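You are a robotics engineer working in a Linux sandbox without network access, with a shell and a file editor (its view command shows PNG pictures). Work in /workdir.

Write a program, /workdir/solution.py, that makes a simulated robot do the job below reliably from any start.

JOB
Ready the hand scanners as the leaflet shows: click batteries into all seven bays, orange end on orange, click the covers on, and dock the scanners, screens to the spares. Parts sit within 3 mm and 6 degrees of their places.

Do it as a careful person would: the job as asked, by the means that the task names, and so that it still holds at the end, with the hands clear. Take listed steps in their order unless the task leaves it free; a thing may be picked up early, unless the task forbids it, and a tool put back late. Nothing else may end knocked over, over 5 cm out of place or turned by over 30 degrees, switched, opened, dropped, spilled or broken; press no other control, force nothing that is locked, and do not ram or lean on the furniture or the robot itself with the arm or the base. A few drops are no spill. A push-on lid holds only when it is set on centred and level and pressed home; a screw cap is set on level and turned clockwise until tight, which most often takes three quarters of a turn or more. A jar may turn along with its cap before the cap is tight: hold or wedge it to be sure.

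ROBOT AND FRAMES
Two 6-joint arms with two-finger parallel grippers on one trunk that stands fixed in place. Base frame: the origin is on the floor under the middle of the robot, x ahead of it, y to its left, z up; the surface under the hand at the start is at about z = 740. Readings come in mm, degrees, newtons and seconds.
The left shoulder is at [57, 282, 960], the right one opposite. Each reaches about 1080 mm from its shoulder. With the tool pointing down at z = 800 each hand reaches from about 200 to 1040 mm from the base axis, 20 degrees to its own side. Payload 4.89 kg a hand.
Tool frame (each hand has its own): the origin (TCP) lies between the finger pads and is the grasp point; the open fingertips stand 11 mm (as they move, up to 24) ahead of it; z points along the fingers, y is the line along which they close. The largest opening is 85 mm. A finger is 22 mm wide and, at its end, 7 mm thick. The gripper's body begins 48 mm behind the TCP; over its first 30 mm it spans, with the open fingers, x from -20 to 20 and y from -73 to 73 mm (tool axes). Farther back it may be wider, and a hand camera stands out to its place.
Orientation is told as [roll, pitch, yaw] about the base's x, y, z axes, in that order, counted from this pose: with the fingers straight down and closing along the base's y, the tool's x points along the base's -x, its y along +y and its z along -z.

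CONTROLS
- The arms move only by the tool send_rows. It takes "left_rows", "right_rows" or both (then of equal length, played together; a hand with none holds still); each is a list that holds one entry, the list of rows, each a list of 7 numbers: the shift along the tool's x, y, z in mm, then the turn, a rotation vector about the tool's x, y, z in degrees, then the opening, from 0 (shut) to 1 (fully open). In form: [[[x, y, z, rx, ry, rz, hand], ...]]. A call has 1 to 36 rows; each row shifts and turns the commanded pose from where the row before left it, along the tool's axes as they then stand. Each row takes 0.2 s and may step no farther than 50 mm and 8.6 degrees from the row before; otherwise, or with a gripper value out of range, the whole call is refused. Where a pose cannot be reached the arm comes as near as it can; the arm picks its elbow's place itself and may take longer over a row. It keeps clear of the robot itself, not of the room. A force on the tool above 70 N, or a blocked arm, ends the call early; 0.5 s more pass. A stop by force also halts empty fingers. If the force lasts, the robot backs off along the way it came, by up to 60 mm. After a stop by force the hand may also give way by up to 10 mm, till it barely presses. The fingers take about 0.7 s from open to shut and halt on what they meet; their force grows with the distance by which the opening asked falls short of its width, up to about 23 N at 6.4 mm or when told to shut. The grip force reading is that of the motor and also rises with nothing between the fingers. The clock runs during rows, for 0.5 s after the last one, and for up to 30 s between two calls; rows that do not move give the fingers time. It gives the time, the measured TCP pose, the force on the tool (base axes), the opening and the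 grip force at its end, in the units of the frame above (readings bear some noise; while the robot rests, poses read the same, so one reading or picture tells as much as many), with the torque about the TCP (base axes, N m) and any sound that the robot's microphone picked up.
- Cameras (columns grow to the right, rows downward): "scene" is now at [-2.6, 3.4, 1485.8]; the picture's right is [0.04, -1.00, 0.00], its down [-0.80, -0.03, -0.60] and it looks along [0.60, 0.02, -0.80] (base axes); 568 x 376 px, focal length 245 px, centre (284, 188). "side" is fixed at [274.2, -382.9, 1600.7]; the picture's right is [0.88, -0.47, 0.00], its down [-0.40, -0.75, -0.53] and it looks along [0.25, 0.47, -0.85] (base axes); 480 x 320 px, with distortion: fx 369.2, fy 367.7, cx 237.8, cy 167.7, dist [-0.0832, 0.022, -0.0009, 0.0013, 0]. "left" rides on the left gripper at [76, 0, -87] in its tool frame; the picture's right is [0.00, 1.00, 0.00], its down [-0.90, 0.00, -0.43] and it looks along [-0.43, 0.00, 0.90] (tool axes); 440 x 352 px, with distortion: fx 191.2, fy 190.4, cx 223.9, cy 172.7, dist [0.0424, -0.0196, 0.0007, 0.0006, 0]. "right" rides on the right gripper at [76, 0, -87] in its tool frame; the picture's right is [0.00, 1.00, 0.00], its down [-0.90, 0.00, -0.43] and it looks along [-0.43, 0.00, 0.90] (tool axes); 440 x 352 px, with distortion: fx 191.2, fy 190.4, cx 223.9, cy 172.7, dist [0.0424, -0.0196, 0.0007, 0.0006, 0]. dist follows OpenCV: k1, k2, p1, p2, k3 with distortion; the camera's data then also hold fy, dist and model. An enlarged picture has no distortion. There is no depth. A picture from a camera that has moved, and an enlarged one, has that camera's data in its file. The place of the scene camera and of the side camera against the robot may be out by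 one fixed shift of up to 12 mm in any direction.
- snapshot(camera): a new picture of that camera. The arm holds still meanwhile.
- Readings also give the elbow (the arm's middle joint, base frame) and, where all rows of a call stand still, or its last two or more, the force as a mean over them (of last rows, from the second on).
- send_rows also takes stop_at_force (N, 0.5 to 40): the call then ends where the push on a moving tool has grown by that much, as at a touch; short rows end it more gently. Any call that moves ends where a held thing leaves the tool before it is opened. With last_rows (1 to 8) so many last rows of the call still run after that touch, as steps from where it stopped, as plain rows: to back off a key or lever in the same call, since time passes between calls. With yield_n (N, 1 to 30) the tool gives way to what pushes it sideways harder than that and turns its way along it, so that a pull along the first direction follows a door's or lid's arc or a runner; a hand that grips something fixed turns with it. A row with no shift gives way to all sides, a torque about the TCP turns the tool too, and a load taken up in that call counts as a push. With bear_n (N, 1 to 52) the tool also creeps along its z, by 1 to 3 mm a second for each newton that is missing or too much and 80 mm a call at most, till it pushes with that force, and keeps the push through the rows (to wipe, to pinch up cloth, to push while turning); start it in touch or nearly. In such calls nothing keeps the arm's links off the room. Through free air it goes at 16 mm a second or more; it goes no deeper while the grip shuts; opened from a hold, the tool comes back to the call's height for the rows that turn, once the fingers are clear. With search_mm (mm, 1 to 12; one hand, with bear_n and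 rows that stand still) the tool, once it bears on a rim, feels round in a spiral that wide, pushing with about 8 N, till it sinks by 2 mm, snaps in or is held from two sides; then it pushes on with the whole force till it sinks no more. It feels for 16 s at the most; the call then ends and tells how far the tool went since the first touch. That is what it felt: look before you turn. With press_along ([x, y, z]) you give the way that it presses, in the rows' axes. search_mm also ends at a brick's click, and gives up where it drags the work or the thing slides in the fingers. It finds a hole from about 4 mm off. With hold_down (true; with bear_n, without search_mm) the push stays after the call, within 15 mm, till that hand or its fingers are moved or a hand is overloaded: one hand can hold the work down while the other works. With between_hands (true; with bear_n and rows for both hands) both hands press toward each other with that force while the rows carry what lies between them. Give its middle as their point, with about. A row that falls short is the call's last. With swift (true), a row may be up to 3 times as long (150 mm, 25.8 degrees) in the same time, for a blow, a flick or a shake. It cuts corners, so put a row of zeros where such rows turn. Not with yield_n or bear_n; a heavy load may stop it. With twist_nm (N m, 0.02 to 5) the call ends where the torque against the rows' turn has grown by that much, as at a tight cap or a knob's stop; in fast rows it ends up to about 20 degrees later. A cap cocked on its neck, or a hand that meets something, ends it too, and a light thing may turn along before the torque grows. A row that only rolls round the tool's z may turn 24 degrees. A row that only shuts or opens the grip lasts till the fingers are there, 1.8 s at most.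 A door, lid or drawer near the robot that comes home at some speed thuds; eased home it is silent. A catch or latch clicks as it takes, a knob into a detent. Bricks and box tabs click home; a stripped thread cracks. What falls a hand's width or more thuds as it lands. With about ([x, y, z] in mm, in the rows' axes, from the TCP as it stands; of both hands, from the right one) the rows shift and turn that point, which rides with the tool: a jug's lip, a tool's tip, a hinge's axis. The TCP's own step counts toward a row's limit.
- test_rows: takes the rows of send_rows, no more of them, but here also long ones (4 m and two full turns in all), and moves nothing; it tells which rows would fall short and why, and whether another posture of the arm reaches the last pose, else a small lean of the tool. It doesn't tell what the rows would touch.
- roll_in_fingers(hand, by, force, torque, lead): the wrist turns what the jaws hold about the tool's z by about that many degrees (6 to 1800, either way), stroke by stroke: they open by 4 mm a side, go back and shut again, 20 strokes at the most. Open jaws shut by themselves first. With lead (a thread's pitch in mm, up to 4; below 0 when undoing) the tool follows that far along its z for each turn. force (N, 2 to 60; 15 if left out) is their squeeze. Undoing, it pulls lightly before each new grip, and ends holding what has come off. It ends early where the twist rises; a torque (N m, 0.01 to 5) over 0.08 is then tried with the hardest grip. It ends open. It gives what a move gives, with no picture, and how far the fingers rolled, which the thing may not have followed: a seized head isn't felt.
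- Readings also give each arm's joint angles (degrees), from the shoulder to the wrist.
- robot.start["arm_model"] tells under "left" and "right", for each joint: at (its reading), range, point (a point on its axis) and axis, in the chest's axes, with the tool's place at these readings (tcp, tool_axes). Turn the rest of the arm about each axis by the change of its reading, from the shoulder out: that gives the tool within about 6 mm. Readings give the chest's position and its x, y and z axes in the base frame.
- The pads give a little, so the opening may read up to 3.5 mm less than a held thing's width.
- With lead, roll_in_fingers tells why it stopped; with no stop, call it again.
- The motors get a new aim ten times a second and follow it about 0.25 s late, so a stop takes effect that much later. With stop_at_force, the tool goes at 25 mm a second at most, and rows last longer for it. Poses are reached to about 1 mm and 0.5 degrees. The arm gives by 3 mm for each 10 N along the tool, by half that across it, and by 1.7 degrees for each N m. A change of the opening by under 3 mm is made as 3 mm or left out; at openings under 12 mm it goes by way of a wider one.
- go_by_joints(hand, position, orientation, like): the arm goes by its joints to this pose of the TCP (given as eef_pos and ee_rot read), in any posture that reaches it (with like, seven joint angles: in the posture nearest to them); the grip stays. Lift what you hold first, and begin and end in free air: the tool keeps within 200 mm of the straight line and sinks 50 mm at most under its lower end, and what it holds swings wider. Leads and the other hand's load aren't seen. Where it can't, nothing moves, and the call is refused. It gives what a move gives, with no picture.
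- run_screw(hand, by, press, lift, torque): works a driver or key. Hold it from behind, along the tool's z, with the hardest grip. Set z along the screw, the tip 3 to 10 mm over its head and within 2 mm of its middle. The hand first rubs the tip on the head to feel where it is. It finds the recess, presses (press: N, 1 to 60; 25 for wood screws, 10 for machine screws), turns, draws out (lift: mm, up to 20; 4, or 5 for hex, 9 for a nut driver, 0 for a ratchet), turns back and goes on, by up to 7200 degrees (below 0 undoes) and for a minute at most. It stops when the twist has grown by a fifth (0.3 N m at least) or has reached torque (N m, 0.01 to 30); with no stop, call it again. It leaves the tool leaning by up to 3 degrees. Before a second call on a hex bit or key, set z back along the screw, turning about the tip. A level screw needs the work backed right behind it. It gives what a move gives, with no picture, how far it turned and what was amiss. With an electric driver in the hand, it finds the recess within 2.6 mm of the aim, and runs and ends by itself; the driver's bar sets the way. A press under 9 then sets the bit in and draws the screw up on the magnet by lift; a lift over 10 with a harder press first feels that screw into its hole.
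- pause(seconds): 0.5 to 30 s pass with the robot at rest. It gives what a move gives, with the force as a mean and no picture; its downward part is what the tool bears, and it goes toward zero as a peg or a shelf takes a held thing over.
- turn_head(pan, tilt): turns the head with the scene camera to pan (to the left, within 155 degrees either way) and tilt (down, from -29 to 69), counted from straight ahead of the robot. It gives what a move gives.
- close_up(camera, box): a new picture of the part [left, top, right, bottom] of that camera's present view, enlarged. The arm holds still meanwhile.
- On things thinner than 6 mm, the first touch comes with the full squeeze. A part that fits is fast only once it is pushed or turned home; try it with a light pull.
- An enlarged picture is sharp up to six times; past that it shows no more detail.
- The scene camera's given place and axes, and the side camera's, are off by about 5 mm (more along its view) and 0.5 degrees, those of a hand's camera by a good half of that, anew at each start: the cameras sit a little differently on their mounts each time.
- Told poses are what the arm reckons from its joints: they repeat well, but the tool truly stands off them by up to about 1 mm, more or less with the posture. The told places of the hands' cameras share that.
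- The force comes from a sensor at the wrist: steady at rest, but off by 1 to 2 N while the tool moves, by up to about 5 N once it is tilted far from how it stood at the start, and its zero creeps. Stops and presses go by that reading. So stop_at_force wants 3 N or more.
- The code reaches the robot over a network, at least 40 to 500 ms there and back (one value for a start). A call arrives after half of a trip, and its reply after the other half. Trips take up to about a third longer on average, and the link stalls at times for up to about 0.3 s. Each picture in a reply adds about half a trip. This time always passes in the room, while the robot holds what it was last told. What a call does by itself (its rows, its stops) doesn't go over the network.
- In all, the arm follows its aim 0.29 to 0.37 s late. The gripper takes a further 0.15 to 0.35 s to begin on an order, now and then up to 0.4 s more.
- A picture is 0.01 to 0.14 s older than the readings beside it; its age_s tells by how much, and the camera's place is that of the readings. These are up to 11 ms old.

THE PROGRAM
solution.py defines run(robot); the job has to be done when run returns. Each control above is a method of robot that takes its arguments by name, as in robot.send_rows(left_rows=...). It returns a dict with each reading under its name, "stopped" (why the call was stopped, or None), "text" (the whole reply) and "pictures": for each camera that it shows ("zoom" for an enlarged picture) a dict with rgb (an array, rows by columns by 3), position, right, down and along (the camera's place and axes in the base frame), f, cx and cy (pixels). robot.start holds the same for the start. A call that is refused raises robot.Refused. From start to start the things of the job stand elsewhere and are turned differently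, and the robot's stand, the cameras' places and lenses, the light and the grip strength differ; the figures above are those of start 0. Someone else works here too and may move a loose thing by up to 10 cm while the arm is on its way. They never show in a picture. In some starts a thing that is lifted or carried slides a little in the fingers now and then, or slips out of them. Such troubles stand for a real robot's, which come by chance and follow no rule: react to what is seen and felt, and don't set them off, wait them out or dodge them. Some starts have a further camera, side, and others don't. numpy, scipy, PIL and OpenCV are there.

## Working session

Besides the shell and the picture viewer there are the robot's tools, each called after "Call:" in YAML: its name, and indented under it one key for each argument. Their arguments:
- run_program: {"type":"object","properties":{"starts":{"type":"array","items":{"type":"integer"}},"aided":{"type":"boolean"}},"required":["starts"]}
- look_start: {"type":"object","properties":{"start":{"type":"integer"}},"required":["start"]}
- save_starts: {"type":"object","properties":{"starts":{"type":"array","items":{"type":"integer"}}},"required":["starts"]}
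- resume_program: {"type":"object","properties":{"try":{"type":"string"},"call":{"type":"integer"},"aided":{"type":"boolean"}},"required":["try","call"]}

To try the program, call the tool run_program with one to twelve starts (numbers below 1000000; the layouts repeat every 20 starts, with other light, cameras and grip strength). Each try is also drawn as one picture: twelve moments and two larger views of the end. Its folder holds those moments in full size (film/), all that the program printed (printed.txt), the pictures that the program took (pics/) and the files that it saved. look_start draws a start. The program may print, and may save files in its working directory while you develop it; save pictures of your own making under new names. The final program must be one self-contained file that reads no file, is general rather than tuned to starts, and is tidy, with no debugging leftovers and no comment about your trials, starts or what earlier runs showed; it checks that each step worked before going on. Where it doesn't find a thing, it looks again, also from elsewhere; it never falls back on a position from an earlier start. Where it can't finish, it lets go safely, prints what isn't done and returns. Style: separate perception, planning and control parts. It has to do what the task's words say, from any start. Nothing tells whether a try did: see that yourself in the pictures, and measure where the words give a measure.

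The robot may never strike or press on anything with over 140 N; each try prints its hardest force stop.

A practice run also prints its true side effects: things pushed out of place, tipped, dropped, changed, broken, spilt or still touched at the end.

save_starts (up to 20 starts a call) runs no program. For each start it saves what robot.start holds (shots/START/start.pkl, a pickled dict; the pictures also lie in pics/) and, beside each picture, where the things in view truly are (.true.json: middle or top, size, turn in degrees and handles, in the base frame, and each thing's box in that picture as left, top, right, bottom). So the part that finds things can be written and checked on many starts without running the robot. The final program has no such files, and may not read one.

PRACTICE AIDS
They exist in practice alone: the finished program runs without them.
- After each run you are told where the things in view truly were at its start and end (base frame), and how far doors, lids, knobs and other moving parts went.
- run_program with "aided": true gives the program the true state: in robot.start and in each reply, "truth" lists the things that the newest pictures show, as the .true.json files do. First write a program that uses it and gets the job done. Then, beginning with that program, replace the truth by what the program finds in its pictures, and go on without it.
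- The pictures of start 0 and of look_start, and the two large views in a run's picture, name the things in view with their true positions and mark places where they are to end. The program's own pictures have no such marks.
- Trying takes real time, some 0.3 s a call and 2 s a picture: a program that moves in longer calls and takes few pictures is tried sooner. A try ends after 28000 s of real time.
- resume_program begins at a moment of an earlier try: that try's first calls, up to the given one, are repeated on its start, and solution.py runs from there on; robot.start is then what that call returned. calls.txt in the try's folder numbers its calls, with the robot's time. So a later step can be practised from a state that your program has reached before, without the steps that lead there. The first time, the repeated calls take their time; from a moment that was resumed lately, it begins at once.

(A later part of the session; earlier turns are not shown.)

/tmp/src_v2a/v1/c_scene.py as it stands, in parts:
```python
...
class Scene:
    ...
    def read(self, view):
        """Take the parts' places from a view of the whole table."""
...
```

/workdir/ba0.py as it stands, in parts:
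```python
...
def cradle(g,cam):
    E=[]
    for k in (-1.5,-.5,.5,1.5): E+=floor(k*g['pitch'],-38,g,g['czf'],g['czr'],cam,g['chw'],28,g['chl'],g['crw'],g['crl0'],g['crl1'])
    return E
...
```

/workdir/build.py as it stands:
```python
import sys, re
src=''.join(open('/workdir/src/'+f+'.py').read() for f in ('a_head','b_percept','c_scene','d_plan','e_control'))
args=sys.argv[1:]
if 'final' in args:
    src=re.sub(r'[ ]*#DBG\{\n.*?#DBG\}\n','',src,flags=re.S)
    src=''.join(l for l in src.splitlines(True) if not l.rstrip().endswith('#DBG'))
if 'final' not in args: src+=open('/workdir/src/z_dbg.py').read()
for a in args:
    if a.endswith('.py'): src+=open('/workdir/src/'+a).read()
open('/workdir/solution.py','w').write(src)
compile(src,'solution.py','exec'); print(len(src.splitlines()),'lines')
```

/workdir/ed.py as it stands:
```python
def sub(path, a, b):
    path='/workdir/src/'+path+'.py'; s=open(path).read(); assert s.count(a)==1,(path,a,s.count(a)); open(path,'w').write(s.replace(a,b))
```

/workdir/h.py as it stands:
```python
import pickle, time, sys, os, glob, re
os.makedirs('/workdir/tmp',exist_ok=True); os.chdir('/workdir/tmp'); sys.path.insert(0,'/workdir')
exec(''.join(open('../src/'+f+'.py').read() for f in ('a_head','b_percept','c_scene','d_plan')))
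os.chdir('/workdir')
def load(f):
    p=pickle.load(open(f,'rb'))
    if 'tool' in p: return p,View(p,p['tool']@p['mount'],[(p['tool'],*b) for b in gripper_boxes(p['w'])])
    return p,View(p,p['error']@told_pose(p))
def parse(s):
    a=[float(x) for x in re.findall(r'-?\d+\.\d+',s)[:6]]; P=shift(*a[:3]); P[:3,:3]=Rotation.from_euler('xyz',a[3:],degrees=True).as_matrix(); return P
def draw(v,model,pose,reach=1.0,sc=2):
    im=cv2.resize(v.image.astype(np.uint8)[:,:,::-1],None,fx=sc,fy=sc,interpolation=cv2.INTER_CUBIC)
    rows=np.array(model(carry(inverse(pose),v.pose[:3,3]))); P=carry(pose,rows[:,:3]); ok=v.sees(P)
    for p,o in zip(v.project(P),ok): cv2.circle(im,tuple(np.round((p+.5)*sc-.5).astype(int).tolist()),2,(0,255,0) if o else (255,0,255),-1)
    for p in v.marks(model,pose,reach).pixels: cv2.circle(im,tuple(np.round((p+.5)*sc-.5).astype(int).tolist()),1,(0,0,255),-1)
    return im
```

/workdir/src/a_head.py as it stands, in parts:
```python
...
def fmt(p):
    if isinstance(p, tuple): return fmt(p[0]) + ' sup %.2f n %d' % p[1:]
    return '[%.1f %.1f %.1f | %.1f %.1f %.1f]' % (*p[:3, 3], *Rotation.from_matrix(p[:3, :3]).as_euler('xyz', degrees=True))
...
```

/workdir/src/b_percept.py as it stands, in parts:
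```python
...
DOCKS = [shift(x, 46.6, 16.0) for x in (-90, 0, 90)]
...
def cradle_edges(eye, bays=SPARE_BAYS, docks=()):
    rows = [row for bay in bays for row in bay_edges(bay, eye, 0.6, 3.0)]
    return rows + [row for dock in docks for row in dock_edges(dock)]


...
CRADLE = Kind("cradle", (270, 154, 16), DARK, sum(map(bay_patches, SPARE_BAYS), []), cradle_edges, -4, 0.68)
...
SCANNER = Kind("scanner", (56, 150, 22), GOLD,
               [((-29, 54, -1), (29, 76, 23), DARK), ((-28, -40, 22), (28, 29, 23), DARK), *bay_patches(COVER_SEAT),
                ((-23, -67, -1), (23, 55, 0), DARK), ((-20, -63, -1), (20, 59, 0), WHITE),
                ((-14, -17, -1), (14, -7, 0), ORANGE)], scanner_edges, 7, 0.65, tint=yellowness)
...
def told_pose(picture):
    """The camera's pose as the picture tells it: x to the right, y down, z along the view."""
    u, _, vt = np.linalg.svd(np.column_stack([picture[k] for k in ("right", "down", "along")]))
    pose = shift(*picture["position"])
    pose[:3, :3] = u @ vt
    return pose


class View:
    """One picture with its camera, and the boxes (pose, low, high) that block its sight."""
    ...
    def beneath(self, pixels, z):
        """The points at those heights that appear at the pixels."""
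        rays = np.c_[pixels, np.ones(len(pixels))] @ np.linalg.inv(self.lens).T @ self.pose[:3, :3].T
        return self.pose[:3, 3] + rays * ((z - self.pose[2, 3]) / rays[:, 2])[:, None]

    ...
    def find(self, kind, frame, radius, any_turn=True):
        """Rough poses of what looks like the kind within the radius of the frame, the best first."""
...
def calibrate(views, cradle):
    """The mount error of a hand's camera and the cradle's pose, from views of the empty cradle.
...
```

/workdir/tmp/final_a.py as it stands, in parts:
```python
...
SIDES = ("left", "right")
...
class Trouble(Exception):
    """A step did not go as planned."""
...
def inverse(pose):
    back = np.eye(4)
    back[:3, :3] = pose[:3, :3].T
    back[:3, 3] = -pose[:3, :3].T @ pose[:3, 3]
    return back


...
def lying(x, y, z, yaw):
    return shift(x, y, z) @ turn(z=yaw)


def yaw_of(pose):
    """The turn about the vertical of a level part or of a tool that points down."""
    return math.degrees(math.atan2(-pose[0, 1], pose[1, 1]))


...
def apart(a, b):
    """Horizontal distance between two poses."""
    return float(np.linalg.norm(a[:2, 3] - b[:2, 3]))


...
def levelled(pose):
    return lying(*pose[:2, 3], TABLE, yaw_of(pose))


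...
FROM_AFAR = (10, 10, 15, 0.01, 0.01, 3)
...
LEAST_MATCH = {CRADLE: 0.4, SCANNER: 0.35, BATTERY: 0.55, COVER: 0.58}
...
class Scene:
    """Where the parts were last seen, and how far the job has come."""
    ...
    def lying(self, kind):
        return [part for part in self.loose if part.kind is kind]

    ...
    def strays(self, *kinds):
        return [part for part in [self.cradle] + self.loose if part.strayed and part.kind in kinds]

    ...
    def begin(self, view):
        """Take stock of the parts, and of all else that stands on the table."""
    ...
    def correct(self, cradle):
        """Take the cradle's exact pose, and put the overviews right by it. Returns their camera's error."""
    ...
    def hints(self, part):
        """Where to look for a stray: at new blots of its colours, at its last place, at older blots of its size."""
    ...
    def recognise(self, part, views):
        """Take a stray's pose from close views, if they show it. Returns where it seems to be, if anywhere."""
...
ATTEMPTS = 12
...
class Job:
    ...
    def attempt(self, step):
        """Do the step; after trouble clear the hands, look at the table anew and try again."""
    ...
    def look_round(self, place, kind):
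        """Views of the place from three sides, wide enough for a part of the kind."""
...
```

Call:
run_program:
  starts: [64,65,66,67,68,69,70,71,72,73]

```text
start 64: the program ran to its end; ended at 536 s after 253 calls; force stops 0; side effects: none; picture: runs/024_start64/film.png
truly, at the start (base frame, mm): charging cradle middle [726.0, -25.0, 762.0], turned -85.0 degrees; hand scanner middle [527.0, 281.0, 751.0], turned -116.0 degrees; hand scanner middle [501.0, 151.0, 751.0], turned -90.0 degrees; hand scanner middle [523.0, 59.0, 751.0], turned -89.0 degrees; scanner battery middle [537.0, -111.0, 746.0], turned -111.0 degrees; scanner battery middle [647.0, -251.0, 746.0], turned -19.0 degrees; scanner battery middle [546.0, -278.0, 746.0], turned -111.0 degrees; scanner battery middle [760.0, -227.0, 746.0], turned -25.0 degrees; scanner battery middle [558.0, -213.0, 746.0], turned -97.0 degrees; scanner battery middle [429.0, -148.0, 746.0], turned 148.0 degrees; scanner battery middle [457.0, -251.0, 746.0], turned 129.0 degrees; battery cover middle [530.0, -26.0, 746.0], turned 135.0 degrees; battery cover middle [658.0, 219.0, 746.0], turned 168.0 degrees; battery cover middle [436.0, -61.0, 746.0], turned 88.0 degrees; bearing block middle [511.0, 410.0, 751.0], turned -92.0 degrees; bearing block middle [567.0, 410.0, 751.0], turned -90.0 degrees
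truly, at the end (base frame, mm): charging cradle middle [725.0, -25.0, 762.0], turned -85.0 degrees; hand scanner middle [772.0, -22.0, 831.0], turned 95.0 degrees; hand scanner middle [765.0, 68.0, 831.0], turned 94.0 degrees; hand scanner middle [780.0, -111.0, 831.0], turned 95.0 degrees; scanner battery middle [680.0, 67.0, 763.0], turned -85.0 degrees; scanner battery middle [696.0, -124.0, 763.0], turned -85.0 degrees; scanner battery middle [779.0, 69.0, 827.0], turned 94.0 degrees; scanner battery middle [691.0, -60.0, 763.0], turned -85.0 degrees; scanner battery middle [685.0, 3.0, 763.0], turned -85.0 degrees; scanner battery middle [786.0, -21.0, 827.0], turned 95.0 degrees; scanner battery middle [793.0, -110.0, 827.0], turned 95.0 degrees; battery cover middle [783.0, 70.0, 827.0], turned -86.0 degrees; battery cover middle [789.0, -21.0, 827.0], turned -85.0 degrees; battery cover middle [797.0, -110.0, 827.0], turned -85.0 degrees; guide rail middle [447.0, 720.0, 751.0], turned -90.0 degrees; short divider middle [559.0, -655.0, 775.0], turned -90.0 degrees

start 65: the program ran to its end; ended at 2498 s after 875 calls; force stops 0; side effects: none; picture: runs/024_start65/film.png
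truly, at the start (base frame, mm): charging cradle middle [707.0, -59.0, 762.0], turned -80.0 degrees; hand scanner middle [486.0, 239.0, 751.0], turned 153.0 degrees; hand scanner middle [509.0, 104.0, 751.0], turned -87.0 degrees; hand scanner middle [486.0, 9.0, 751.0], turned -94.0 degrees; scanner battery middle [742.0, -259.0, 746.0], turned 170.0 degrees; scanner battery middle [440.0, -91.0, 746.0], turned -117.0 degrees; scanner battery middle [569.0, -288.0, 746.0], turned -44.0 degrees; scanner battery middle [651.0, -284.0, 746.0], turned 138.0 degrees; scanner battery middle [456.0, -270.0, 746.0], turned -129.0 degrees; scanner battery middle [548.0, -74.0, 746.0], turned 94.0 degrees; scanner battery middle [539.0, -160.0, 746.0], turned -92.0 degrees; battery cover middle [773.0, 141.0, 746.0], turned 80.0 degrees; battery cover middle [614.0, 249.0, 746.0], turned 74.0 degrees; battery cover middle [659.0, 146.0, 746.0], turned -115.0 degrees; bearing block middle [567.0, 360.0, 751.0], turned -90.0 degrees; bearing block middle [511.0, 360.0, 751.0], turned -92.0 degrees
truly, at the end (base frame, mm): charging cradle middle [735.0, -72.0, 762.0], turned -80.0 degrees; hand scanner middle [486.0, 239.0, 751.0], turned 153.0 degrees; hand scanner middle [509.0, 104.0, 751.0], turned -87.0 degrees; hand scanner middle [486.0, 9.0, 751.0], turned -94.0 degrees; scanner battery middle [716.0, -173.0, 763.0], turned -80.0 degrees; scanner battery middle [505.0, 104.0, 765.0], turned -87.0 degrees; scanner battery middle [693.0, -47.0, 763.0], turned -80.0 degrees; scanner battery middle [704.0, -110.0, 763.0], turned -80.0 degrees; scanner battery middle [576.0, -88.0, 746.0], turned 135.0 degrees; scanner battery middle [488.0, 243.0, 765.0], turned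 154.0 degrees; scanner battery middle [681.0, 16.0, 763.0], turned -79.0 degrees; battery cover middle [773.0, 141.0, 746.0], turned 80.0 degrees; battery cover middle [614.0, 249.0, 746.0], turned 74.0 degrees; battery cover middle [659.0, 146.0, 746.0], turned -115.0 degrees; guide rail middle [447.0, 670.0, 751.0], turned -90.0 degrees; guide rail middle [513.0, 670.0, 751.0], turned -90.0 degrees
Trouble: the battery is not where it was seen.
Trouble: the battery is not where it was seen.
Trouble: the battery is not where it was seen.
Trouble: the battery is not where it was seen.
Trouble: the battery is not where it was seen.
Trouble: the scanner is not where it was seen.
Trouble: the battery is not where it was seen.
Trouble: the scanner is not where it was seen.
Trouble: the battery is not where it was seen.
Trouble: the scanner is not where it was seen.
Trouble: the scanner is not where it was seen.
Trouble: the scanner is not where it was seen.
Trouble: the scanner is not where it was seen.
Trouble: the scanner is not where it was seen.
Trouble: the scanner is not where it was seen.
Trouble: the scanner is not where it was seen.
Trouble: the scanner is not where it was seen.
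Trouble: the scanner is not where it was seen.
Trouble: the scanner is not where it was seen.
Trouble: the scanner is not where it was seen.
Not done: 1 batteries to click in, 3 covers to click on, 3 scanners to dock.

start 66: the program ran to its end; ended at 585 s after 253 calls; force stops 0; side effects: none; picture: runs/024_start66/film.png
truly, at the start (base frame, mm): charging cradle middle [678.0, 42.0, 762.0], turned -87.0 degrees; hand scanner middle [439.0, 345.0, 751.0], turned -28.0 degrees; hand scanner middle [478.0, 183.0, 751.0], turned -89.0 degrees; hand scanner middle [488.0, 40.0, 751.0], turned 75.0 degrees; scanner battery middle [519.0, -90.0, 746.0], turned 159.0 degrees; scanner battery middle [796.0, -204.0, 746.0], turned -169.0 degrees; scanner battery middle [519.0, -263.0, 746.0], turned -84.0 degrees; scanner battery middle [689.0, -189.0, 746.0], turned -6.0 degrees; scanner battery middle [537.0, -182.0, 746.0], turned -108.0 degrees; scanner battery middle [432.0, -227.0, 746.0], turned 58.0 degrees; scanner battery middle [598.0, -265.0, 746.0], turned 20.0 degrees; battery cover middle [630.0, 256.0, 746.0], turned -108.0 degrees; battery cover middle [795.0, 369.0, 746.0], turned 125.0 degrees; battery cover middle [640.0, 377.0, 746.0], turned 6.0 degrees; red end stop middle [635.0, 480.0, 771.0], turned 0.0 degrees; track thumb nut middle [709.0, 460.0, 756.0], turned -90.0 degrees
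truly, at the end (base frame, mm): charging cradle middle [678.0, 42.0, 762.0], turned -87.0 degrees; hand scanner middle [721.0, 135.0, 831.0], turned 93.0 degrees; hand scanner middle [725.0, 44.0, 831.0], turned 93.0 degrees; hand scanner middle [730.0, -46.0, 831.0], turned 93.0 degrees; scanner battery middle [636.0, 136.0, 763.0], turned -87.0 degrees; scanner battery middle [735.0, 135.0, 827.0], turned 93.0 degrees; scanner battery middle [642.0, 8.0, 763.0], turned -87.0 degrees; scanner battery middle [646.0, -56.0, 763.0], turned -87.0 degrees; scanner battery middle [639.0, 72.0, 763.0], turned -87.0 degrees; scanner battery middle [744.0, -45.0, 827.0], turned 93.0 degrees; scanner battery middle [739.0, 44.0, 827.0], turned 93.0 degrees; battery cover middle [742.0, 44.0, 827.0], turned -87.0 degrees; battery cover middle [747.0, -45.0, 827.0], turned 93.0 degrees; battery cover middle [738.0, 135.0, 827.0], turned 93.0 degrees; bearing block middle [455.0, 570.0, 751.0], turned -93.0 degrees; short divider middle [559.0, -605.0, 775.0], turned -90.0 degrees

start 67: the program ran to its end; ended at 518 s after 247 calls; force stops 0; side effects: none; picture: runs/024_start67/film.png
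truly, at the start (base frame, mm): charging cradle middle [741.0, 10.0, 762.0], turned -85.0 degrees; hand scanner middle [527.0, 245.0, 751.0], turned -82.0 degrees; hand scanner middle [545.0, 161.0, 751.0], turned -92.0 degrees; hand scanner middle [547.0, 76.0, 751.0], turned -91.0 degrees; scanner battery middle [581.0, -312.0, 746.0], turned -173.0 degrees; scanner battery middle [582.0, -89.0, 746.0], turned -83.0 degrees; scanner battery middle [633.0, -214.0, 746.0], turned -12.0 degrees; scanner battery middle [794.0, -261.0, 746.0], turned -26.0 degrees; scanner battery middle [498.0, -231.0, 746.0], turned -130.0 degrees; scanner battery middle [484.0, -316.0, 746.0], turned 41.0 degrees; scanner battery middle [663.0, -315.0, 746.0], turned 98.0 degrees; battery cover middle [823.0, 219.0, 746.0], turned -86.0 degrees; battery cover middle [668.0, 342.0, 746.0], turned -1.0 degrees; battery cover middle [579.0, -7.0, 746.0], turned -107.0 degrees; bearing block middle [561.0, 410.0, 751.0], turned -92.0 degrees; bearing block middle [505.0, 410.0, 751.0], turned -87.0 degrees
truly, at the end (base frame, mm): charging cradle middle [741.0, 11.0, 762.0], turned -85.0 degrees; hand scanner middle [780.0, 105.0, 831.0], turned 95.0 degrees; hand scanner middle [788.0, 15.0, 831.0], turned 95.0 degrees; hand scanner middle [797.0, -74.0, 831.0], turned 95.0 degrees; scanner battery middle [810.0, -73.0, 827.0], turned 95.0 degrees; scanner battery middle [695.0, 103.0, 763.0], turned -84.0 degrees; scanner battery middle [707.0, -25.0, 763.0], turned -85.0 degrees; scanner battery middle [713.0, -89.0, 763.0], turned -85.0 degrees; scanner battery middle [701.0, 39.0, 763.0], turned -85.0 degrees; scanner battery middle [802.0, 16.0, 827.0], turned 95.0 degrees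; scanner battery middle [793.0, 106.0, 827.0], turned 95.0 degrees; battery cover middle [805.0, 17.0, 827.0], turned 95.0 degrees; battery cover middle [797.0, 106.0, 827.0], turned -85.0 degrees; battery cover middle [814.0, -73.0, 827.0], turned 95.0 degrees; guide rail middle [497.0, 720.0, 751.0], turned -90.0 degrees; bearing block middle [505.0, 520.0, 751.0], turned -93.0 degrees

start 68: the program ran to its end; ended at 598 s after 274 calls; force stops 0; side effects: none; picture: runs/024_start68/film.png
truly, at the start (base frame, mm): charging cradle middle [642.0, 77.0, 762.0], turned -96.0 degrees; hand scanner middle [580.0, 401.0, 751.0], turned 92.0 degrees; hand scanner middle [458.0, 280.0, 751.0], turned -82.0 degrees; hand scanner middle [450.0, 123.0, 751.0], turned -97.0 degrees; scanner battery middle [500.0, -76.0, 746.0], turned -6.0 degrees; scanner battery middle [592.0, -174.0, 746.0], turned 87.0 degrees; scanner battery middle [488.0, -210.0, 746.0], turned -115.0 degrees; scanner battery middle [669.0, -123.0, 746.0], turned -91.0 degrees; scanner battery middle [568.0, -107.0, 746.0], turned 92.0 degrees; scanner battery middle [407.0, -111.0, 746.0], turned -99.0 degrees; scanner battery middle [369.0, -183.0, 746.0], turned -123.0 degrees; battery cover middle [715.0, 283.0, 746.0], turned -17.0 degrees; battery cover middle [591.0, 295.0, 746.0], turned -29.0 degrees; battery cover middle [404.0, -18.0, 746.0], turned -137.0 degrees; red end stop middle [585.0, 530.0, 771.0], turned 0.0 degrees; track thumb nut middle [659.0, 510.0, 756.0], turned -90.0 degrees
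truly, at the end (base frame, mm): charging cradle middle [642.0, 77.0, 762.0], turned -96.0 degrees; hand scanner middle [689.0, 72.0, 831.0], turned 84.0 degrees; hand scanner middle [698.0, 162.0, 831.0], turned 84.0 degrees; hand scanner middle [680.0, -17.0, 831.0], turned 84.0 degrees; scanner battery middle [693.0, -18.0, 827.0], turned 84.0 degrees; scanner battery middle [712.0, 160.0, 827.0], turned 84.0 degrees; scanner battery middle [594.0, -14.0, 763.0], turned -96.0 degrees; scanner battery middle [601.0, 49.0, 763.0], turned -96.0 degrees; scanner battery middle [702.0, 71.0, 827.0], turned 84.0 degrees; scanner battery middle [614.0, 177.0, 763.0], turned -96.0 degrees; scanner battery middle [608.0, 113.0, 763.0], turned -96.0 degrees; battery cover middle [706.0, 71.0, 827.0], turned -96.0 degrees; battery cover middle [715.0, 160.0, 827.0], turned 84.0 degrees; battery cover middle [697.0, -19.0, 827.0], turned 84.0 degrees; bearing block middle [405.0, 620.0, 751.0], turned -93.0 degrees; bearing block middle [461.0, 620.0, 751.0], turned -91.0 degrees

start 69: the program ran to its end; ended at 532 s after 267 calls; force stops 0; side effects: none; picture: runs/024_start69/film.png
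truly, at the start (base frame, mm): charging cradle middle [687.0, -58.0, 762.0], turned -89.0 degrees; hand scanner middle [503.0, 251.0, 751.0], turned 57.0 degrees; hand scanner middle [485.0, 110.0, 751.0], turned -98.0 degrees; hand scanner middle [489.0, 20.0, 751.0], turned -96.0 degrees; scanner battery middle [549.0, -108.0, 746.0], turned -77.0 degrees; scanner battery middle [558.0, -185.0, 746.0], turned -85.0 degrees; scanner battery middle [741.0, -287.0, 746.0], turned 37.0 degrees; scanner battery middle [637.0, -278.0, 746.0], turned 129.0 degrees; scanner battery middle [457.0, -168.0, 746.0], turned -85.0 degrees; scanner battery middle [461.0, -253.0, 746.0], turned -84.0 degrees; scanner battery middle [550.0, -312.0, 746.0], turned -116.0 degrees; battery cover middle [629.0, 146.0, 746.0], turned -167.0 degrees; battery cover middle [705.0, 259.0, 746.0], turned 33.0 degrees; battery cover middle [454.0, -86.0, 746.0], turned 31.0 degrees; bearing block middle [567.0, 360.0, 751.0], turned -90.0 degrees; bearing block middle [511.0, 360.0, 751.0], turned -92.0 degrees
truly, at the end (base frame, mm): charging cradle middle [687.0, -58.0, 762.0], turned -89.0 degrees; hand scanner middle [733.0, 32.0, 831.0], turned 91.0 degrees; hand scanner middle [734.0, -57.0, 831.0], turned 91.0 degrees; hand scanner middle [735.0, -147.0, 831.0], turned 91.0 degrees; scanner battery middle [648.0, 38.0, 763.0], turned -89.0 degrees; scanner battery middle [650.0, -90.0, 763.0], turned -89.0 degrees; scanner battery middle [746.0, 33.0, 827.0], turned 91.0 degrees; scanner battery middle [651.0, -154.0, 763.0], turned -89.0 degrees; scanner battery middle [749.0, -147.0, 827.0], turned 91.0 degrees; scanner battery middle [649.0, -26.0, 763.0], turned -89.0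 degrees; scanner battery middle [748.0, -57.0, 827.0], turned 91.0 degrees; battery cover middle [751.0, -57.0, 827.0], turned 91.0 degrees; battery cover middle [750.0, 33.0, 827.0], turned 91.0 degrees; battery cover middle [752.0, -147.0, 827.0], turned -89.0 degrees; guide rail middle [447.0, 670.0, 751.0], turned -90.0 degrees; guide rail middle [513.0, 670.0, 751.0], turned -90.0 degrees

start 70: the program ran to its end; ended at 650 s after 261 calls; force stops 0; side effects: none; picture: runs/024_start70/film.png
truly, at the start (base frame, mm): charging cradle middle [639.0, -33.0, 762.0], turned -90.0 degrees; hand scanner middle [465.0, 298.0, 751.0], turned -106.0 degrees; hand scanner middle [522.0, 181.0, 751.0], turned -89.0 degrees; hand scanner middle [438.0, 88.0, 751.0], turned -91.0 degrees; scanner battery middle [477.0, -98.0, 746.0], turned -61.0 degrees; scanner battery middle [541.0, -256.0, 746.0], turned 40.0 degrees; scanner battery middle [705.0, -303.0, 746.0], turned -6.0 degrees; scanner battery middle [625.0, -233.0, 746.0], turned -106.0 degrees; scanner battery middle [394.0, 3.0, 746.0], turned -110.0 degrees; scanner battery middle [394.0, -99.0, 746.0], turned 48.0 degrees; scanner battery middle [421.0, -229.0, 746.0], turned 21.0 degrees; battery cover middle [677.0, 183.0, 746.0], turned 77.0 degrees; battery cover middle [646.0, 281.0, 746.0], turned 139.0 degrees; battery cover middle [505.0, -2.0, 746.0], turned 43.0 degrees; track thumb nut middle [659.0, 410.0, 756.0], turned -90.0 degrees; red end stop middle [585.0, 430.0, 771.0], turned 0.0 degrees
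truly, at the end (base frame, mm): charging cradle middle [639.0, -33.0, 762.0], turned -90.0 degrees; hand scanner middle [686.0, 57.0, 831.0], turned 90.0 degrees; hand scanner middle [686.0, -33.0, 831.0], turned 90.0 degrees; hand scanner middle [686.0, -124.0, 831.0], turned 90.0 degrees; scanner battery middle [601.0, -1.0, 763.0], turned -90.0 degrees; scanner battery middle [700.0, -33.0, 827.0], turned 90.0 degrees; scanner battery middle [601.0, 63.0, 763.0], turned -90.0 degrees; scanner battery middle [601.0, -65.0, 763.0], turned -90.0 degrees; scanner battery middle [700.0, 57.0, 827.0], turned 90.0 degrees; scanner battery middle [700.0, -124.0, 827.0], turned 90.0 degrees; scanner battery middle [601.0, -129.0, 763.0], turned -90.0 degrees; battery cover middle [703.0, 57.0, 827.0], turned 90.0 degrees; battery cover middle [703.0, -33.0, 827.0], turned -90.0 degrees; battery cover middle [703.0, -124.0, 827.0], turned -90.0 degrees; short divider middle [509.0, -655.0, 775.0], turned -90.0 degrees; guide rail middle [397.0, 720.0, 751.0], turned -90.0 degrees

start 71: the program ran to its end; ended at 566 s after 267 calls; force stops 0; side effects: none; picture: runs/024_start71/film.png
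truly, at the start (base frame, mm): charging cradle middle [676.0, -28.0, 762.0], turned -89.0 degrees; hand scanner middle [505.0, 279.0, 751.0], turned -70.0 degrees; hand scanner middle [458.0, 163.0, 751.0], turned -91.0 degrees; hand scanner middle [502.0, -5.0, 751.0], turned -89.0 degrees; scanner battery middle [524.0, -178.0, 746.0], turned 26.0 degrees; scanner battery middle [652.0, -326.0, 746.0], turned -72.0 degrees; scanner battery middle [529.0, -276.0, 746.0], turned -29.0 degrees; scanner battery middle [474.0, -90.0, 746.0], turned -38.0 degrees; scanner battery middle [742.0, -262.0, 746.0], turned -133.0 degrees; scanner battery middle [633.0, -221.0, 746.0], turned 110.0 degrees; scanner battery middle [438.0, -296.0, 746.0], turned -107.0 degrees; battery cover middle [839.0, 207.0, 746.0], turned -47.0 degrees; battery cover middle [774.0, 296.0, 746.0], turned -104.0 degrees; battery cover middle [469.0, 80.0, 746.0], turned -99.0 degrees; red end stop middle [635.0, 380.0, 771.0], turned 0.0 degrees; track thumb nut middle [709.0, 360.0, 756.0], turned -90.0 degrees
truly, at the end (base frame, mm): charging cradle middle [676.0, -28.0, 762.0], turned -89.0 degrees; hand scanner middle [723.0, -27.0, 831.0], turned 91.0 degrees; hand scanner middle [723.0, 63.0, 831.0], turned 91.0 degrees; hand scanner middle [724.0, -117.0, 831.0], turned 91.0 degrees; scanner battery middle [736.0, 63.0, 827.0], turned 91.0 degrees; scanner battery middle [640.0, -124.0, 763.0], turned -89.0 degrees; scanner battery middle [638.0, 4.0, 763.0], turned -89.0 degrees; scanner battery middle [738.0, -117.0, 827.0], turned 91.0 degrees; scanner battery middle [639.0, -60.0, 763.0], turned -90.0 degrees; scanner battery middle [736.0, -27.0, 827.0], turned 91.0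 degrees; scanner battery middle [637.0, 68.0, 763.0], turned -90.0 degrees; battery cover middle [741.0, -117.0, 827.0], turned 91.0 degrees; battery cover middle [740.0, -27.0, 827.0], turned 91.0 degrees; battery cover middle [740.0, 63.0, 827.0], turned 91.0 degrees; guide rail middle [447.0, 670.0, 751.0], turned -90.0 degrees; guide rail middle [513.0, 670.0, 751.0], turned -90.0 degrees

start 72: the program ran to its end; ended at 563 s after 267 calls; force stops 0; side effects: none; picture: runs/024_start72/film.png
truly, at the start (base frame, mm): charging cradle middle [678.0, 50.0, 762.0], turned -90.0 degrees; hand scanner middle [549.0, 369.0, 751.0], turned 108.0 degrees; hand scanner middle [479.0, 217.0, 751.0], turned -81.0 degrees; hand scanner middle [484.0, 79.0, 751.0], turned -81.0 degrees; scanner battery middle [610.0, -144.0, 746.0], turned -17.0 degrees; scanner battery middle [693.0, -141.0, 746.0], turned -135.0 degrees; scanner battery middle [563.0, -260.0, 746.0], turned 66.0 degrees; scanner battery middle [692.0, -229.0, 746.0], turned 135.0 degrees; scanner battery middle [440.0, -124.0, 746.0], turned -158.0 degrees; scanner battery middle [531.0, -190.0, 746.0], turned -102.0 degrees; scanner battery middle [446.0, -42.0, 746.0], turned 124.0 degrees; battery cover middle [672.0, 262.0, 746.0], turned -89.0 degrees; battery cover middle [801.0, 308.0, 746.0], turned 174.0 degrees; battery cover middle [551.0, -14.0, 746.0], turned 179.0 degrees; scanner leaflet middle [933.0, -1.0, 873.0], turned -96.0 degrees; red end stop middle [635.0, 480.0, 771.0], turned 0.0 degrees
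truly, at the end (base frame, mm): charging cradle middle [732.0, 92.0, 762.0], turned -92.0 degrees; hand scanner middle [776.0, -1.0, 831.0], turned 88.0 degrees; hand scanner middle [782.0, 180.0, 831.0], turned 88.0 degrees; hand scanner middle [779.0, 90.0, 831.0], turned 88.0 degrees; scanner battery middle [693.0, 61.0, 763.0], turned -92.0 degrees; scanner battery middle [691.0, -3.0, 763.0], turned -92.0 degrees; scanner battery middle [790.0, -1.0, 827.0], turned 88.0 degrees; scanner battery middle [796.0, 179.0, 827.0], turned 88.0 degrees; scanner battery middle [698.0, 189.0, 763.0], turned -92.0 degrees; scanner battery middle [696.0, 125.0, 763.0], turned -92.0 degrees; scanner battery middle [792.0, 89.0, 827.0], turned 88.0 degrees; battery cover middle [799.0, 179.0, 827.0], turned -92.0 degrees; battery cover middle [793.0, -1.0, 827.0], turned 88.0 degrees; battery cover middle [796.0, 89.0, 827.0], turned -92.0 degrees; bearing block middle [455.0, 570.0, 751.0], turned -93.0 degrees; short divider middle [559.0, -605.0, 775.0], turned -90.0 degrees
Trouble: the cradle is not where it was seen.

start 73: the program ran to its end; ended at 622 s after 286 calls; force stops 0; side effects: none; picture: runs/024_start73/film.png
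truly, at the start (base frame, mm): charging cradle middle [707.0, 60.0, 762.0], turned -98.0 degrees; hand scanner middle [539.0, 336.0, 751.0], turned 2.0 degrees; hand scanner middle [490.0, 206.0, 751.0], turned 87.0 degrees; hand scanner middle [495.0, 127.0, 751.0], turned -91.0 degrees; scanner battery middle [557.0, -56.0, 746.0], turned 92.0 degrees; scanner battery middle [593.0, -161.0, 746.0], turned -112.0 degrees; scanner battery middle [489.0, -176.0, 746.0], turned 44.0 degrees; scanner battery middle [669.0, -157.0, 746.0], turned -158.0 degrees; scanner battery middle [427.0, -41.0, 746.0], turned 67.0 degrees; scanner battery middle [633.0, -237.0, 746.0], turned 42.0 degrees; scanner battery middle [758.0, -187.0, 746.0], turned 14.0 degrees; battery cover middle [451.0, 326.0, 746.0], turned -68.0 degrees; battery cover middle [719.0, 333.0, 746.0], turned 132.0 degrees; battery cover middle [503.0, 39.0, 746.0], turned -127.0 degrees; red end stop middle [635.0, 480.0, 771.0], turned 0.0 degrees; track thumb nut middle [709.0, 460.0, 756.0], turned -90.0 degrees
truly, at the end (base frame, mm): charging cradle middle [707.0, 60.0, 762.0], turned -98.0 degrees; hand scanner middle [741.0, -37.0, 831.0], turned 82.0 degrees; hand scanner middle [767.0, 142.0, 831.0], turned 82.0 degrees; hand scanner middle [754.0, 52.0, 831.0], turned 81.0 degrees; scanner battery middle [781.0, 140.0, 827.0], turned 82.0 degrees; scanner battery middle [674.0, 97.0, 763.0], turned -98.0 degrees; scanner battery middle [755.0, -39.0, 827.0], turned 82.0 degrees; scanner battery middle [665.0, 33.0, 763.0], turned -98.0 degrees; scanner battery middle [767.0, 50.0, 827.0], turned 81.0 degrees; scanner battery middle [656.0, -30.0, 763.0], turned -99.0 degrees; scanner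 battery middle [684.0, 160.0, 763.0], turned -98.0 degrees; battery cover middle [784.0, 139.0, 827.0], turned -98.0 degrees; battery cover middle [758.0, -39.0, 827.0], turned 82.0 degrees; battery cover middle [771.0, 50.0, 827.0], turned 81.0 degrees; bearing block middle [455.0, 570.0, 751.0], turned -93.0 degrees; short divider middle [559.0, -605.0, 775.0], turned -90.0 degrees
Trouble: the scanner slipped out of the left hand.
```

```bash
cd /workdir; python3 build.py; ls runs/024_start65/pics | head -30; grep -n "" runs/024_start65/calls.txt | head -40 | tr '\n' ';'
```

```text
1727 lines
000_left.json
000_left.png
000_right.json
000_right.png
000_scene.json
000_scene.png
000_side.json
000_side.png
005_zoom.json
005_zoom.png
006_zoom.json
006_zoom.png
007_zoom.json
007_zoom.png
008_zoom.json
008_zoom.png
009_zoom.json
009_zoom.png
010_zoom.json
010_zoom.png
013_zoom.json
013_zoom.png
015_zoom.json
015_zoom.png
018_zoom.json
018_zoom.png
020_zoom.json
020_zoom.png
025_zoom.json
025_zoom.png
1:1 4.0 s send_rows;2:2 7.8 s send_rows;3:3 9.2 s turn_head;4:4 9.5 s close_up;5:5 10.0 s close_up;6:6 10.4 s close_up;7:7 10.9 s close_up;8:8 11.3 s close_up;9:9 11.8 s close_up;10:10 24.5 s send_rows;11:11 24.9 s close_up;12:12 28.6 s send_rows;13:13 28.9 s close_up;14:14 31.2 s send_rows;15:15 31.6 s close_up;16:16 35.5 s send_rows;17:17 35.7 s close_up;18:18 42.2 s send_rows;19:19 47.4 s send_rows;20:20 47.7 s close_up;21:21 51.4 s send_rows;22:22 51.8 s close_up;23:23 54.1 s send_rows;24:24 54.4 s close_up;25:25 58.3 s send_rows;26:26 58.6 s close_up;27:27 62.6 s send_rows;28:28 63.0 s close_up;29:29 64.8 s send_rows;30:30 66.9 s send_rows;31:31 71.3 s send_rows;32:32 72.6 s turn_head;33:33 73.0 s close_up;34:34 73.4 s close_up;35:35 73.9 s close_up;36:36 74.3 s close_up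;37:37 74.8 s close_up;38:38 75.3 s close_up;39:39 85.2 s send_rows;40:40 85.5 s close_up;
```

Call:
run_program:
  starts: [65]
  aided: true

```text
start 65: the program ran to its end; ended at 729 s after 309 calls; force stops 0; side effects: none; picture: runs/025_start65/film.png
truly, at the start (base frame, mm): charging cradle middle [707.0, -59.0, 762.0], turned -80.0 degrees; hand scanner middle [486.0, 239.0, 751.0], turned 153.0 degrees; hand scanner middle [509.0, 104.0, 751.0], turned -87.0 degrees; hand scanner middle [486.0, 9.0, 751.0], turned -94.0 degrees; scanner battery middle [742.0, -259.0, 746.0], turned 170.0 degrees; scanner battery middle [440.0, -91.0, 746.0], turned -117.0 degrees; scanner battery middle [569.0, -288.0, 746.0], turned -44.0 degrees; scanner battery middle [651.0, -284.0, 746.0], turned 138.0 degrees; scanner battery middle [456.0, -270.0, 746.0], turned -129.0 degrees; scanner battery middle [548.0, -74.0, 746.0], turned 94.0 degrees; scanner battery middle [539.0, -160.0, 746.0], turned -92.0 degrees; battery cover middle [773.0, 141.0, 746.0], turned 80.0 degrees; battery cover middle [614.0, 249.0, 746.0], turned 74.0 degrees; battery cover middle [659.0, 146.0, 746.0], turned -115.0 degrees; bearing block middle [567.0, 360.0, 751.0], turned -90.0 degrees; bearing block middle [511.0, 360.0, 751.0], turned -92.0 degrees
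truly, at the end (base frame, mm): charging cradle middle [707.0, -59.0, 762.0], turned -80.0 degrees; hand scanner middle [739.0, 37.0, 831.0], turned 100.0 degrees; hand scanner middle [754.0, -50.0, 831.0], turned 100.0 degrees; hand scanner middle [769.0, -140.0, 831.0], turned 100.0 degrees; scanner battery middle [687.0, -160.0, 763.0], turned -80.0 degrees; scanner battery middle [782.0, -138.0, 827.0], turned 100.0 degrees; scanner battery middle [767.0, -48.0, 827.0], turned 100.0 degrees; scanner battery middle [676.0, -97.0, 763.0], turned -80.0 degrees; scanner battery middle [665.0, -34.0, 763.0], turned -80.0 degrees; scanner battery middle [752.0, 40.0, 827.0], turned 100.0 degrees; scanner battery middle [654.0, 29.0, 763.0], turned -80.0 degrees; battery cover middle [786.0, -137.0, 827.0], turned -80.0 degrees; battery cover middle [755.0, 40.0, 827.0], turned -80.0 degrees; battery cover middle [771.0, -47.0, 827.0], turned -80.0 degrees; guide rail middle [447.0, 670.0, 751.0], turned -90.0 degrees; guide rail middle [513.0, 670.0, 751.0], turned -90.0 degrees
Trouble: the battery slipped out of the left hand.
Trouble: the battery slipped out of the left hand.
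```

```bash
cd /workdir; cat runs/024_start65/pics/013_zoom.json | tr -d ' \n' | cut -c1-500; echo; ls runs/024_start65/pics | grep png | wc -l; cat > rp.py <<'EOF'
exec(open('h.py').read())
import json
log=print
R='runs/024_start65/pics/'
names=sorted(f[:-4] for f in os.listdir(R) if f.endswith('zoom.png'))
def pic(n):
    p=json.load(open(R+n+'.json')); p['rgb']=cv2.imread(R+n+'.png')[...,::-1].copy(); return p
def overview(k):
    t=[pic(n) for n in names[k:k+6]]
    return dict(t[0],rgb=np.vstack([np.hstack([x['rgb'] for x in t[:3]]),np.hstack([x['rgb'] for x in t[3:]])]))
if __name__=='__main__':
    p=overview(0); sc=Scene(); log=lambda *a:None; sc.begin(View(p,told_pose(p))); log=print
    print(fmt(sc.cradle.pose),[fmt(q.pose) for q in sc.lying(SCANNER)])
    for k in (6,10):
        vs=[View(q,told_pose(q)) for q in map(pic,names[k:k+4])]
        e,c=calibrate(vs,sc.cradle.pose); print(fmt(c)); print('error',fmt(sc.correct(c)),[fmt(q.pose) for q in sc.lying(SCANNER)])
EOF
python3 rp.py
```

```text
{"position":[668.6,-117.4,927.3],"right":[-0.9652,0.2615,0.0006],"down":[0.2523,0.9305,0.2654],"along":[0.0689,0.2564,-0.9641],"f":270.0,"cx":221.4,"cy":173.0,"age_s":0.093}

363
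[719.4 -61.9 740.0 | 0.0 0.0 -78.0] ['[495.2 5.9 740.0 | 0.0 0.0 -94.0]', '[494.3 237.5 740.0 | -0.0 -0.0 153.3]', '[519.0 102.8 740.0 | 0.0 -0.0 -87.3]']
      like cradle 0.83 [734.5 -75.1 740.0 | 0.0 0.0 -78.0]
   cal view [735.8 -75.6 737.3 | -0.2 -0.0 -79.8] sup 1.00 n 175
      like cradle 0.87 [729.3 -70.0 740.0 | 0.0 0.0 -78.0]
   cal view [732.0 -72.0 737.1 | 0.4 0.1 -79.7] sup 0.93 n 174
      like cradle 0.87 [731.7 -71.6 740.0 | 0.0 0.0 -78.0]
   cal view [731.7 -72.0 738.0 | -0.3 0.1 -79.7] sup 0.90 n 170
      like cradle 0.84 [732.4 -65.3 740.0 | 0.0 0.0 -78.0]
   cal view [733.8 -67.4 737.5 | 0.0 0.1 -79.7] sup 1.00 n 179
   calib [1.16, 4.43, -1.04, -0.06, -0.05, -0.22, 12.28, 14.33, -0.26, -1.55, -0.04, 0.13, 0.09, 0.29, -0.02, -0.1, -0.32, -0.11, 0.06, 0.08, 0.01, 0.08]
[736.0 -71.0 739.7 | 0.0 0.0 -79.5]
      like cradle 0.93 [720.4 -63.7 739.7 | 0.0 0.0 -79.5]
   overview error [708.7 -62.3 750.9 | 0.0 0.0 -80.3] sup 0.92 n 288 [736.0 -71.0 739.7 | 0.0 0.0 -79.5]
error [26.4 -18.2 -11.2 | -0.0 0.0 0.8] ['[514.0 -5.8 740.0 | 0.0 0.0 -94.0]', '[510.0 222.2 740.0 | -0.0 -0.0 153.3]', '[536.2 90.0 740.0 | 0.0 -0.0 -87.3]']
      like cradle 0.86 [736.7 -74.9 739.7 | 0.0 0.0 -79.5]
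   cal view [736.1 -73.5 737.2 | -0.1 0.1 -79.5] sup 0.98 n 176
      like cradle 0.91 [734.4 -73.3 739.7 | 0.0 0.0 -79.5]
   cal view [736.9 -72.0 737.6 | 0.8 -0.2 -79.6] sup 0.97 n 182
      like cradle 0.89 [734.0 -71.3 739.7 | 0.0 0.0 -79.5]
   cal view [735.0 -71.5 737.2 | -0.0 -0.1 -79.5] sup 0.96 n 180
      like cradle 0.82 [736.0 -71.0 739.7 | 0.0 0.0 -79.5]
   cal view [737.2 -70.8 736.9 | -0.3 -0.4 -79.6] sup 0.99 n 171
   calib [-0.83, 3.1, -2.3, 0.31, 0.07, 0.2, 1.63, 0.86, 0.12, -0.15, 0.01, 0.06, -0.06, -0.25, 0.2, -0.14, 0.22, -0.22, 0.15, 0.01, -0.04, -0.01]
[737.1 -72.4 739.9 | 0.0 0.0 -79.7]
      like cradle 0.94 [736.7 -70.4 739.9 | 0.0 0.0 -79.7]
   overview error [735.9 -70.9 739.8 | 0.0 0.0 -79.5] sup 0.92 n 288 [737.1 -72.4 739.9 | 0.0 0.0 -79.7]
error [1.4 0.5 0.1 | -0.0 0.0 -0.2] ['[515.4 -6.6 740.0 | 0.0 0.0 -94.0]', '[512.1 221.4 740.0 | -0.0 -0.0 153.3]', '[537.9 89.1 740.0 | 0.0 -0.0 -87.3]']
```

```bash
cd /workdir; python3 - <<'EOF'
exec(open('rp.py').read().split("if __name__")[0])
H=[n for n in names if pic(n)['position'][2]<1300][-12:]
ims=[]
for n in H:
    p=pic(n); v=View(p,told_pose(p)); c=v.beneath(np.array([[220,176]]),np.array([762.]))[0]
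    print(n,np.round(p['position']),round(p['f']),'centre',np.round(c)); ims.append(cv2.resize(p['rgb'],(330,264)))
cv2.imwrite('tmp.png',np.vstack([np.hstack(ims[k:k+4]) for k in (0,4,8)])[...,::-1])
EOF
```

```text
901_zoom [ 366.  237. 1032.] 372 centre [501. 236. 762.]
903_zoom [ 491.  117. 1031.] 373 centre [509. 229. 762.]
906_zoom [ 434.  116. 1033.] 370 centre [458.   2. 762.]
908_zoom [ 312.   -5. 1032.] 370 centre [451.  -4. 762.]
910_zoom [ 436. -123. 1032.] 371 centre [457. -11. 762.]
914_zoom [ 457.  205. 1032.] 370 centre [474.  92. 762.]
916_zoom [ 331.   87. 1030.] 372 centre [468.  85. 762.]
918_zoom [ 456.  -34. 1030.] 370 centre [476.  79. 762.]
921_zoom [ 569.   15. 1034.] 538 centre [590. -98. 762.]
923_zoom [ 443. -105. 1032.] 528 centre [ 583. -105.  762.]
925_zoom [ 569. -224. 1032.] 538 centre [ 590. -113.  762.]
932_zoom [474. 215. 899.] 382 centre [500. 267. 762.]
```

View /workdir/tmp.png

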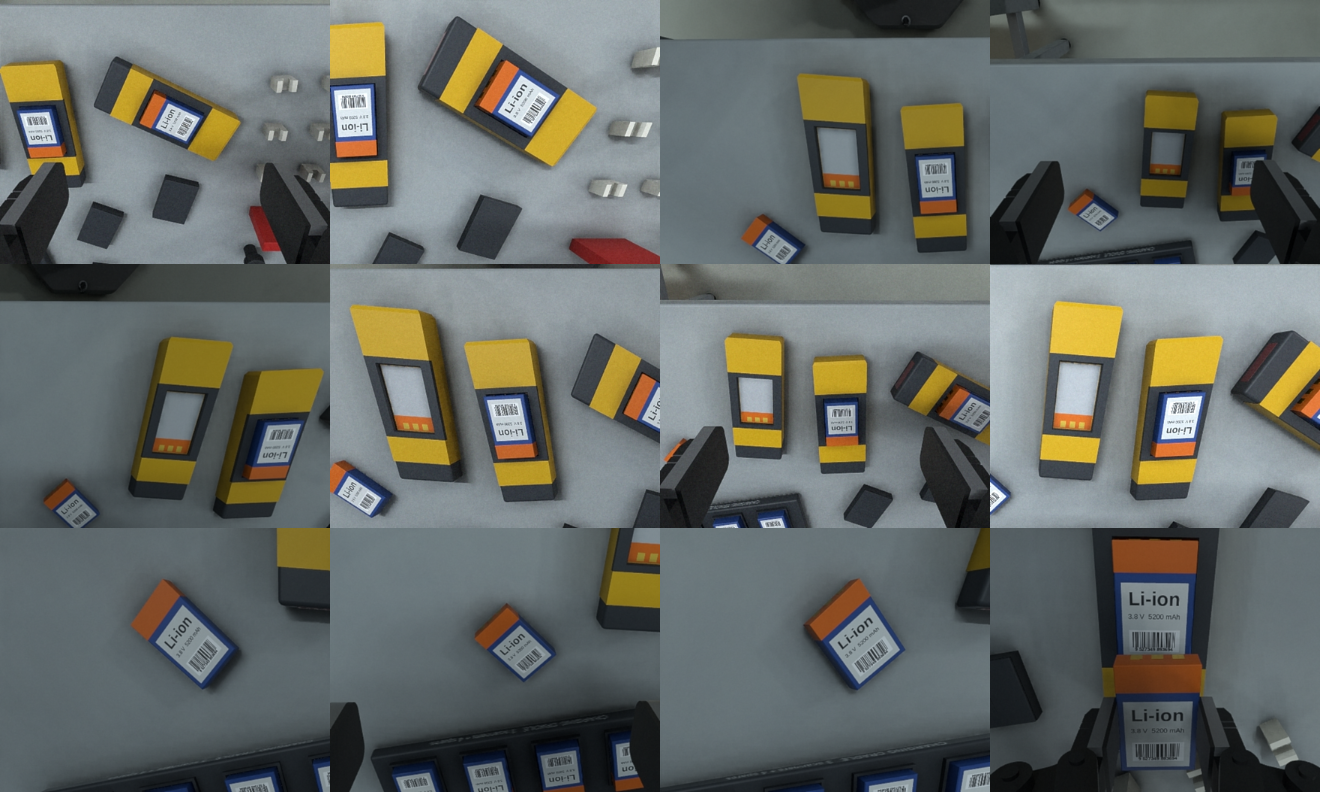

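```bash
cd /workdir; cat > /tmp/e.py <<'EOF'
from ed import sub
B,C,D,E='b_percept','c_scene','d_plan','e_control'
sub(C,'''        view, error = self.last_view, np.eye(4)
        for rough in view.find(CRADLE, cradle, 35, any_turn=False)[:1]:
            fit = view.fit(lambda eye: cradle_edges(eye, docks=DOCKS), rough, FROM_AFAR, (4, 3, 2, 1.5, 1))
            error = cradle @ inverse(fit.pose) if fit.support > 0.6 else error
            log('   overview error', fmt(fit), fmt(cradle))  #DBG
''','''        view, error = self.last_view, np.eye(4)
        for rough in view.find(CRADLE, cradle, 80, any_turn=False)[:1]:
            fit = view.fit(lambda eye: cradle_edges(eye, docks=DOCKS), rough, FROM_AFAR, (4, 3, 2, 1.5, 1))
            error = cradle @ inverse(fit.pose if fit.support > 0.6 else rough)
            log('   overview error', fmt(fit), fmt(cradle))  #DBG
''')
sub(C,'''        if share > LEAST_MATCH[part.kind] and not known:
            part.pose = levelled(pose) if found.lies_flat or part is self.cradle else pose
            part.strayed, part.searched = False, True
        return''','''        if share > LEAST_MATCH[part.kind] and not known:
            nearest = min(self.strays(part.kind), key=lambda stray: apart(stray.pose, pose))
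            nearest.pose = levelled(pose) if found.lies_flat or part is self.cradle else pose
            nearest.strayed, nearest.searched = False, True
            if nearest is not part:
                return self.recognise(part, views)
        return''')
sub(C,'''        """Take a stray's pose from close views, if they show it. Returns where it seems to be, if anywhere."""
''','''        """Take a stray's pose from close views, if they show it. Returns where it seems to be, if anywhere.

        Of several strays of one kind, the one that was last seen nearest is taken to be the one in view.
        """
''')
sub(E,'''        for place in self.scene.hints(part):
            seeming = self.scene.recognise(part, self.look_round(place, part.kind))
            if part.strayed and seeming is not None and np.linalg.norm(seeming - place) > 30:
                self.scene.recognise(part, self.look_round(seeming, part.kind))
            if not part.strayed:
                return
''','''        for place in self.scene.hints(part):
            if not part.strayed:
                return
            seeming = self.scene.recognise(part, self.look_round(place, part.kind))
            if part.strayed and seeming is not None and np.linalg.norm(seeming - place) > 30:
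                self.scene.recognise(part, self.look_round(seeming, part.kind))
''')
sub(E,'''        for side in SIDES:
            self.attempt(lambda: self.calibrate(side))
''','''        self.attempt(lambda: self.calibrate("left"))
        self.attempt(lambda: self.calibrate("right", confirm=True), afresh=True)
''')
sub(E,'''    def attempt(self, step):
        """Do the step; after trouble clear the hands, look at the table anew and try again."""
        for tried in range(ATTEMPTS):
            try:
                if tried and self.scene.first_view:
''','''    def attempt(self, step, afresh=False):
        """Do the step, and try again after trouble. A fresh try begins with clear hands and a look at the table."""
        for tried in range(ATTEMPTS):
            try:
                if (tried or afresh) and self.scene.first_view:
''')
sub(E,'''    def calibrate(self, side):
        """Find how the hand's camera sits on its mount, from views of the cradle's empty bays."""
''','''    def calibrate(self, side, confirm=False):
        """Find how the hand's and the head's camera sit on their mounts, from views of the cradle's empty bays.

        A cradle that was moved since the overview looks like an error of the head's camera, so that
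        error is confirmed with a second overview.
        """
''')
sub(E,'''        self.overview_error = self.scene.correct(cradle) @ self.overview_error
''','''        error = self.scene.correct(cradle)
        self.overview_error = error @ self.overview_error
        if confirm and (apart(error @ cradle, cradle) > 5 or abs(yaw_of(error)) > 1.2):
            raise Trouble("the cradle was moved between two looks")
''')
EOF
PYTHONPATH=. python3 /tmp/e.py; python3 - <<'EOF'
import glob,re,numpy as np
D=[]
for f in sorted(glob.glob('/workdir/runs/0[12]*/log.txt')):
    L=[l for l in open(f) if 'overview error' in l]
    if len(L)>=2:
        a=[np.array(re.findall(r'-?\d+\.\d+',l),float) for l in L]
        D.append([np.hypot(*(a[0][:2]-a[0][7:9])),abs(a[0][5]-a[0][12]),a[0][6],np.hypot(*(a[-1][:2]-a[-1][7:9])),abs(a[-1][5]-a[-1][12]),a[-1][6]])
D=np.array(D); print(len(D)); print(np.round(np.percentile(D,[0,5,50,95,100],axis=0),2))
EOF
```

```text
47
[[ 0.51  0.    0.83  0.    0.    0.83]
 [ 0.79  0.03  0.87  0.1   0.    0.87]
 [ 5.46  0.4   0.92  0.42  0.2   0.92]
 [11.98  0.7   0.94  1.06  0.54  0.94]
 [13.79  0.9   0.94  1.68  0.7   0.94]]
```

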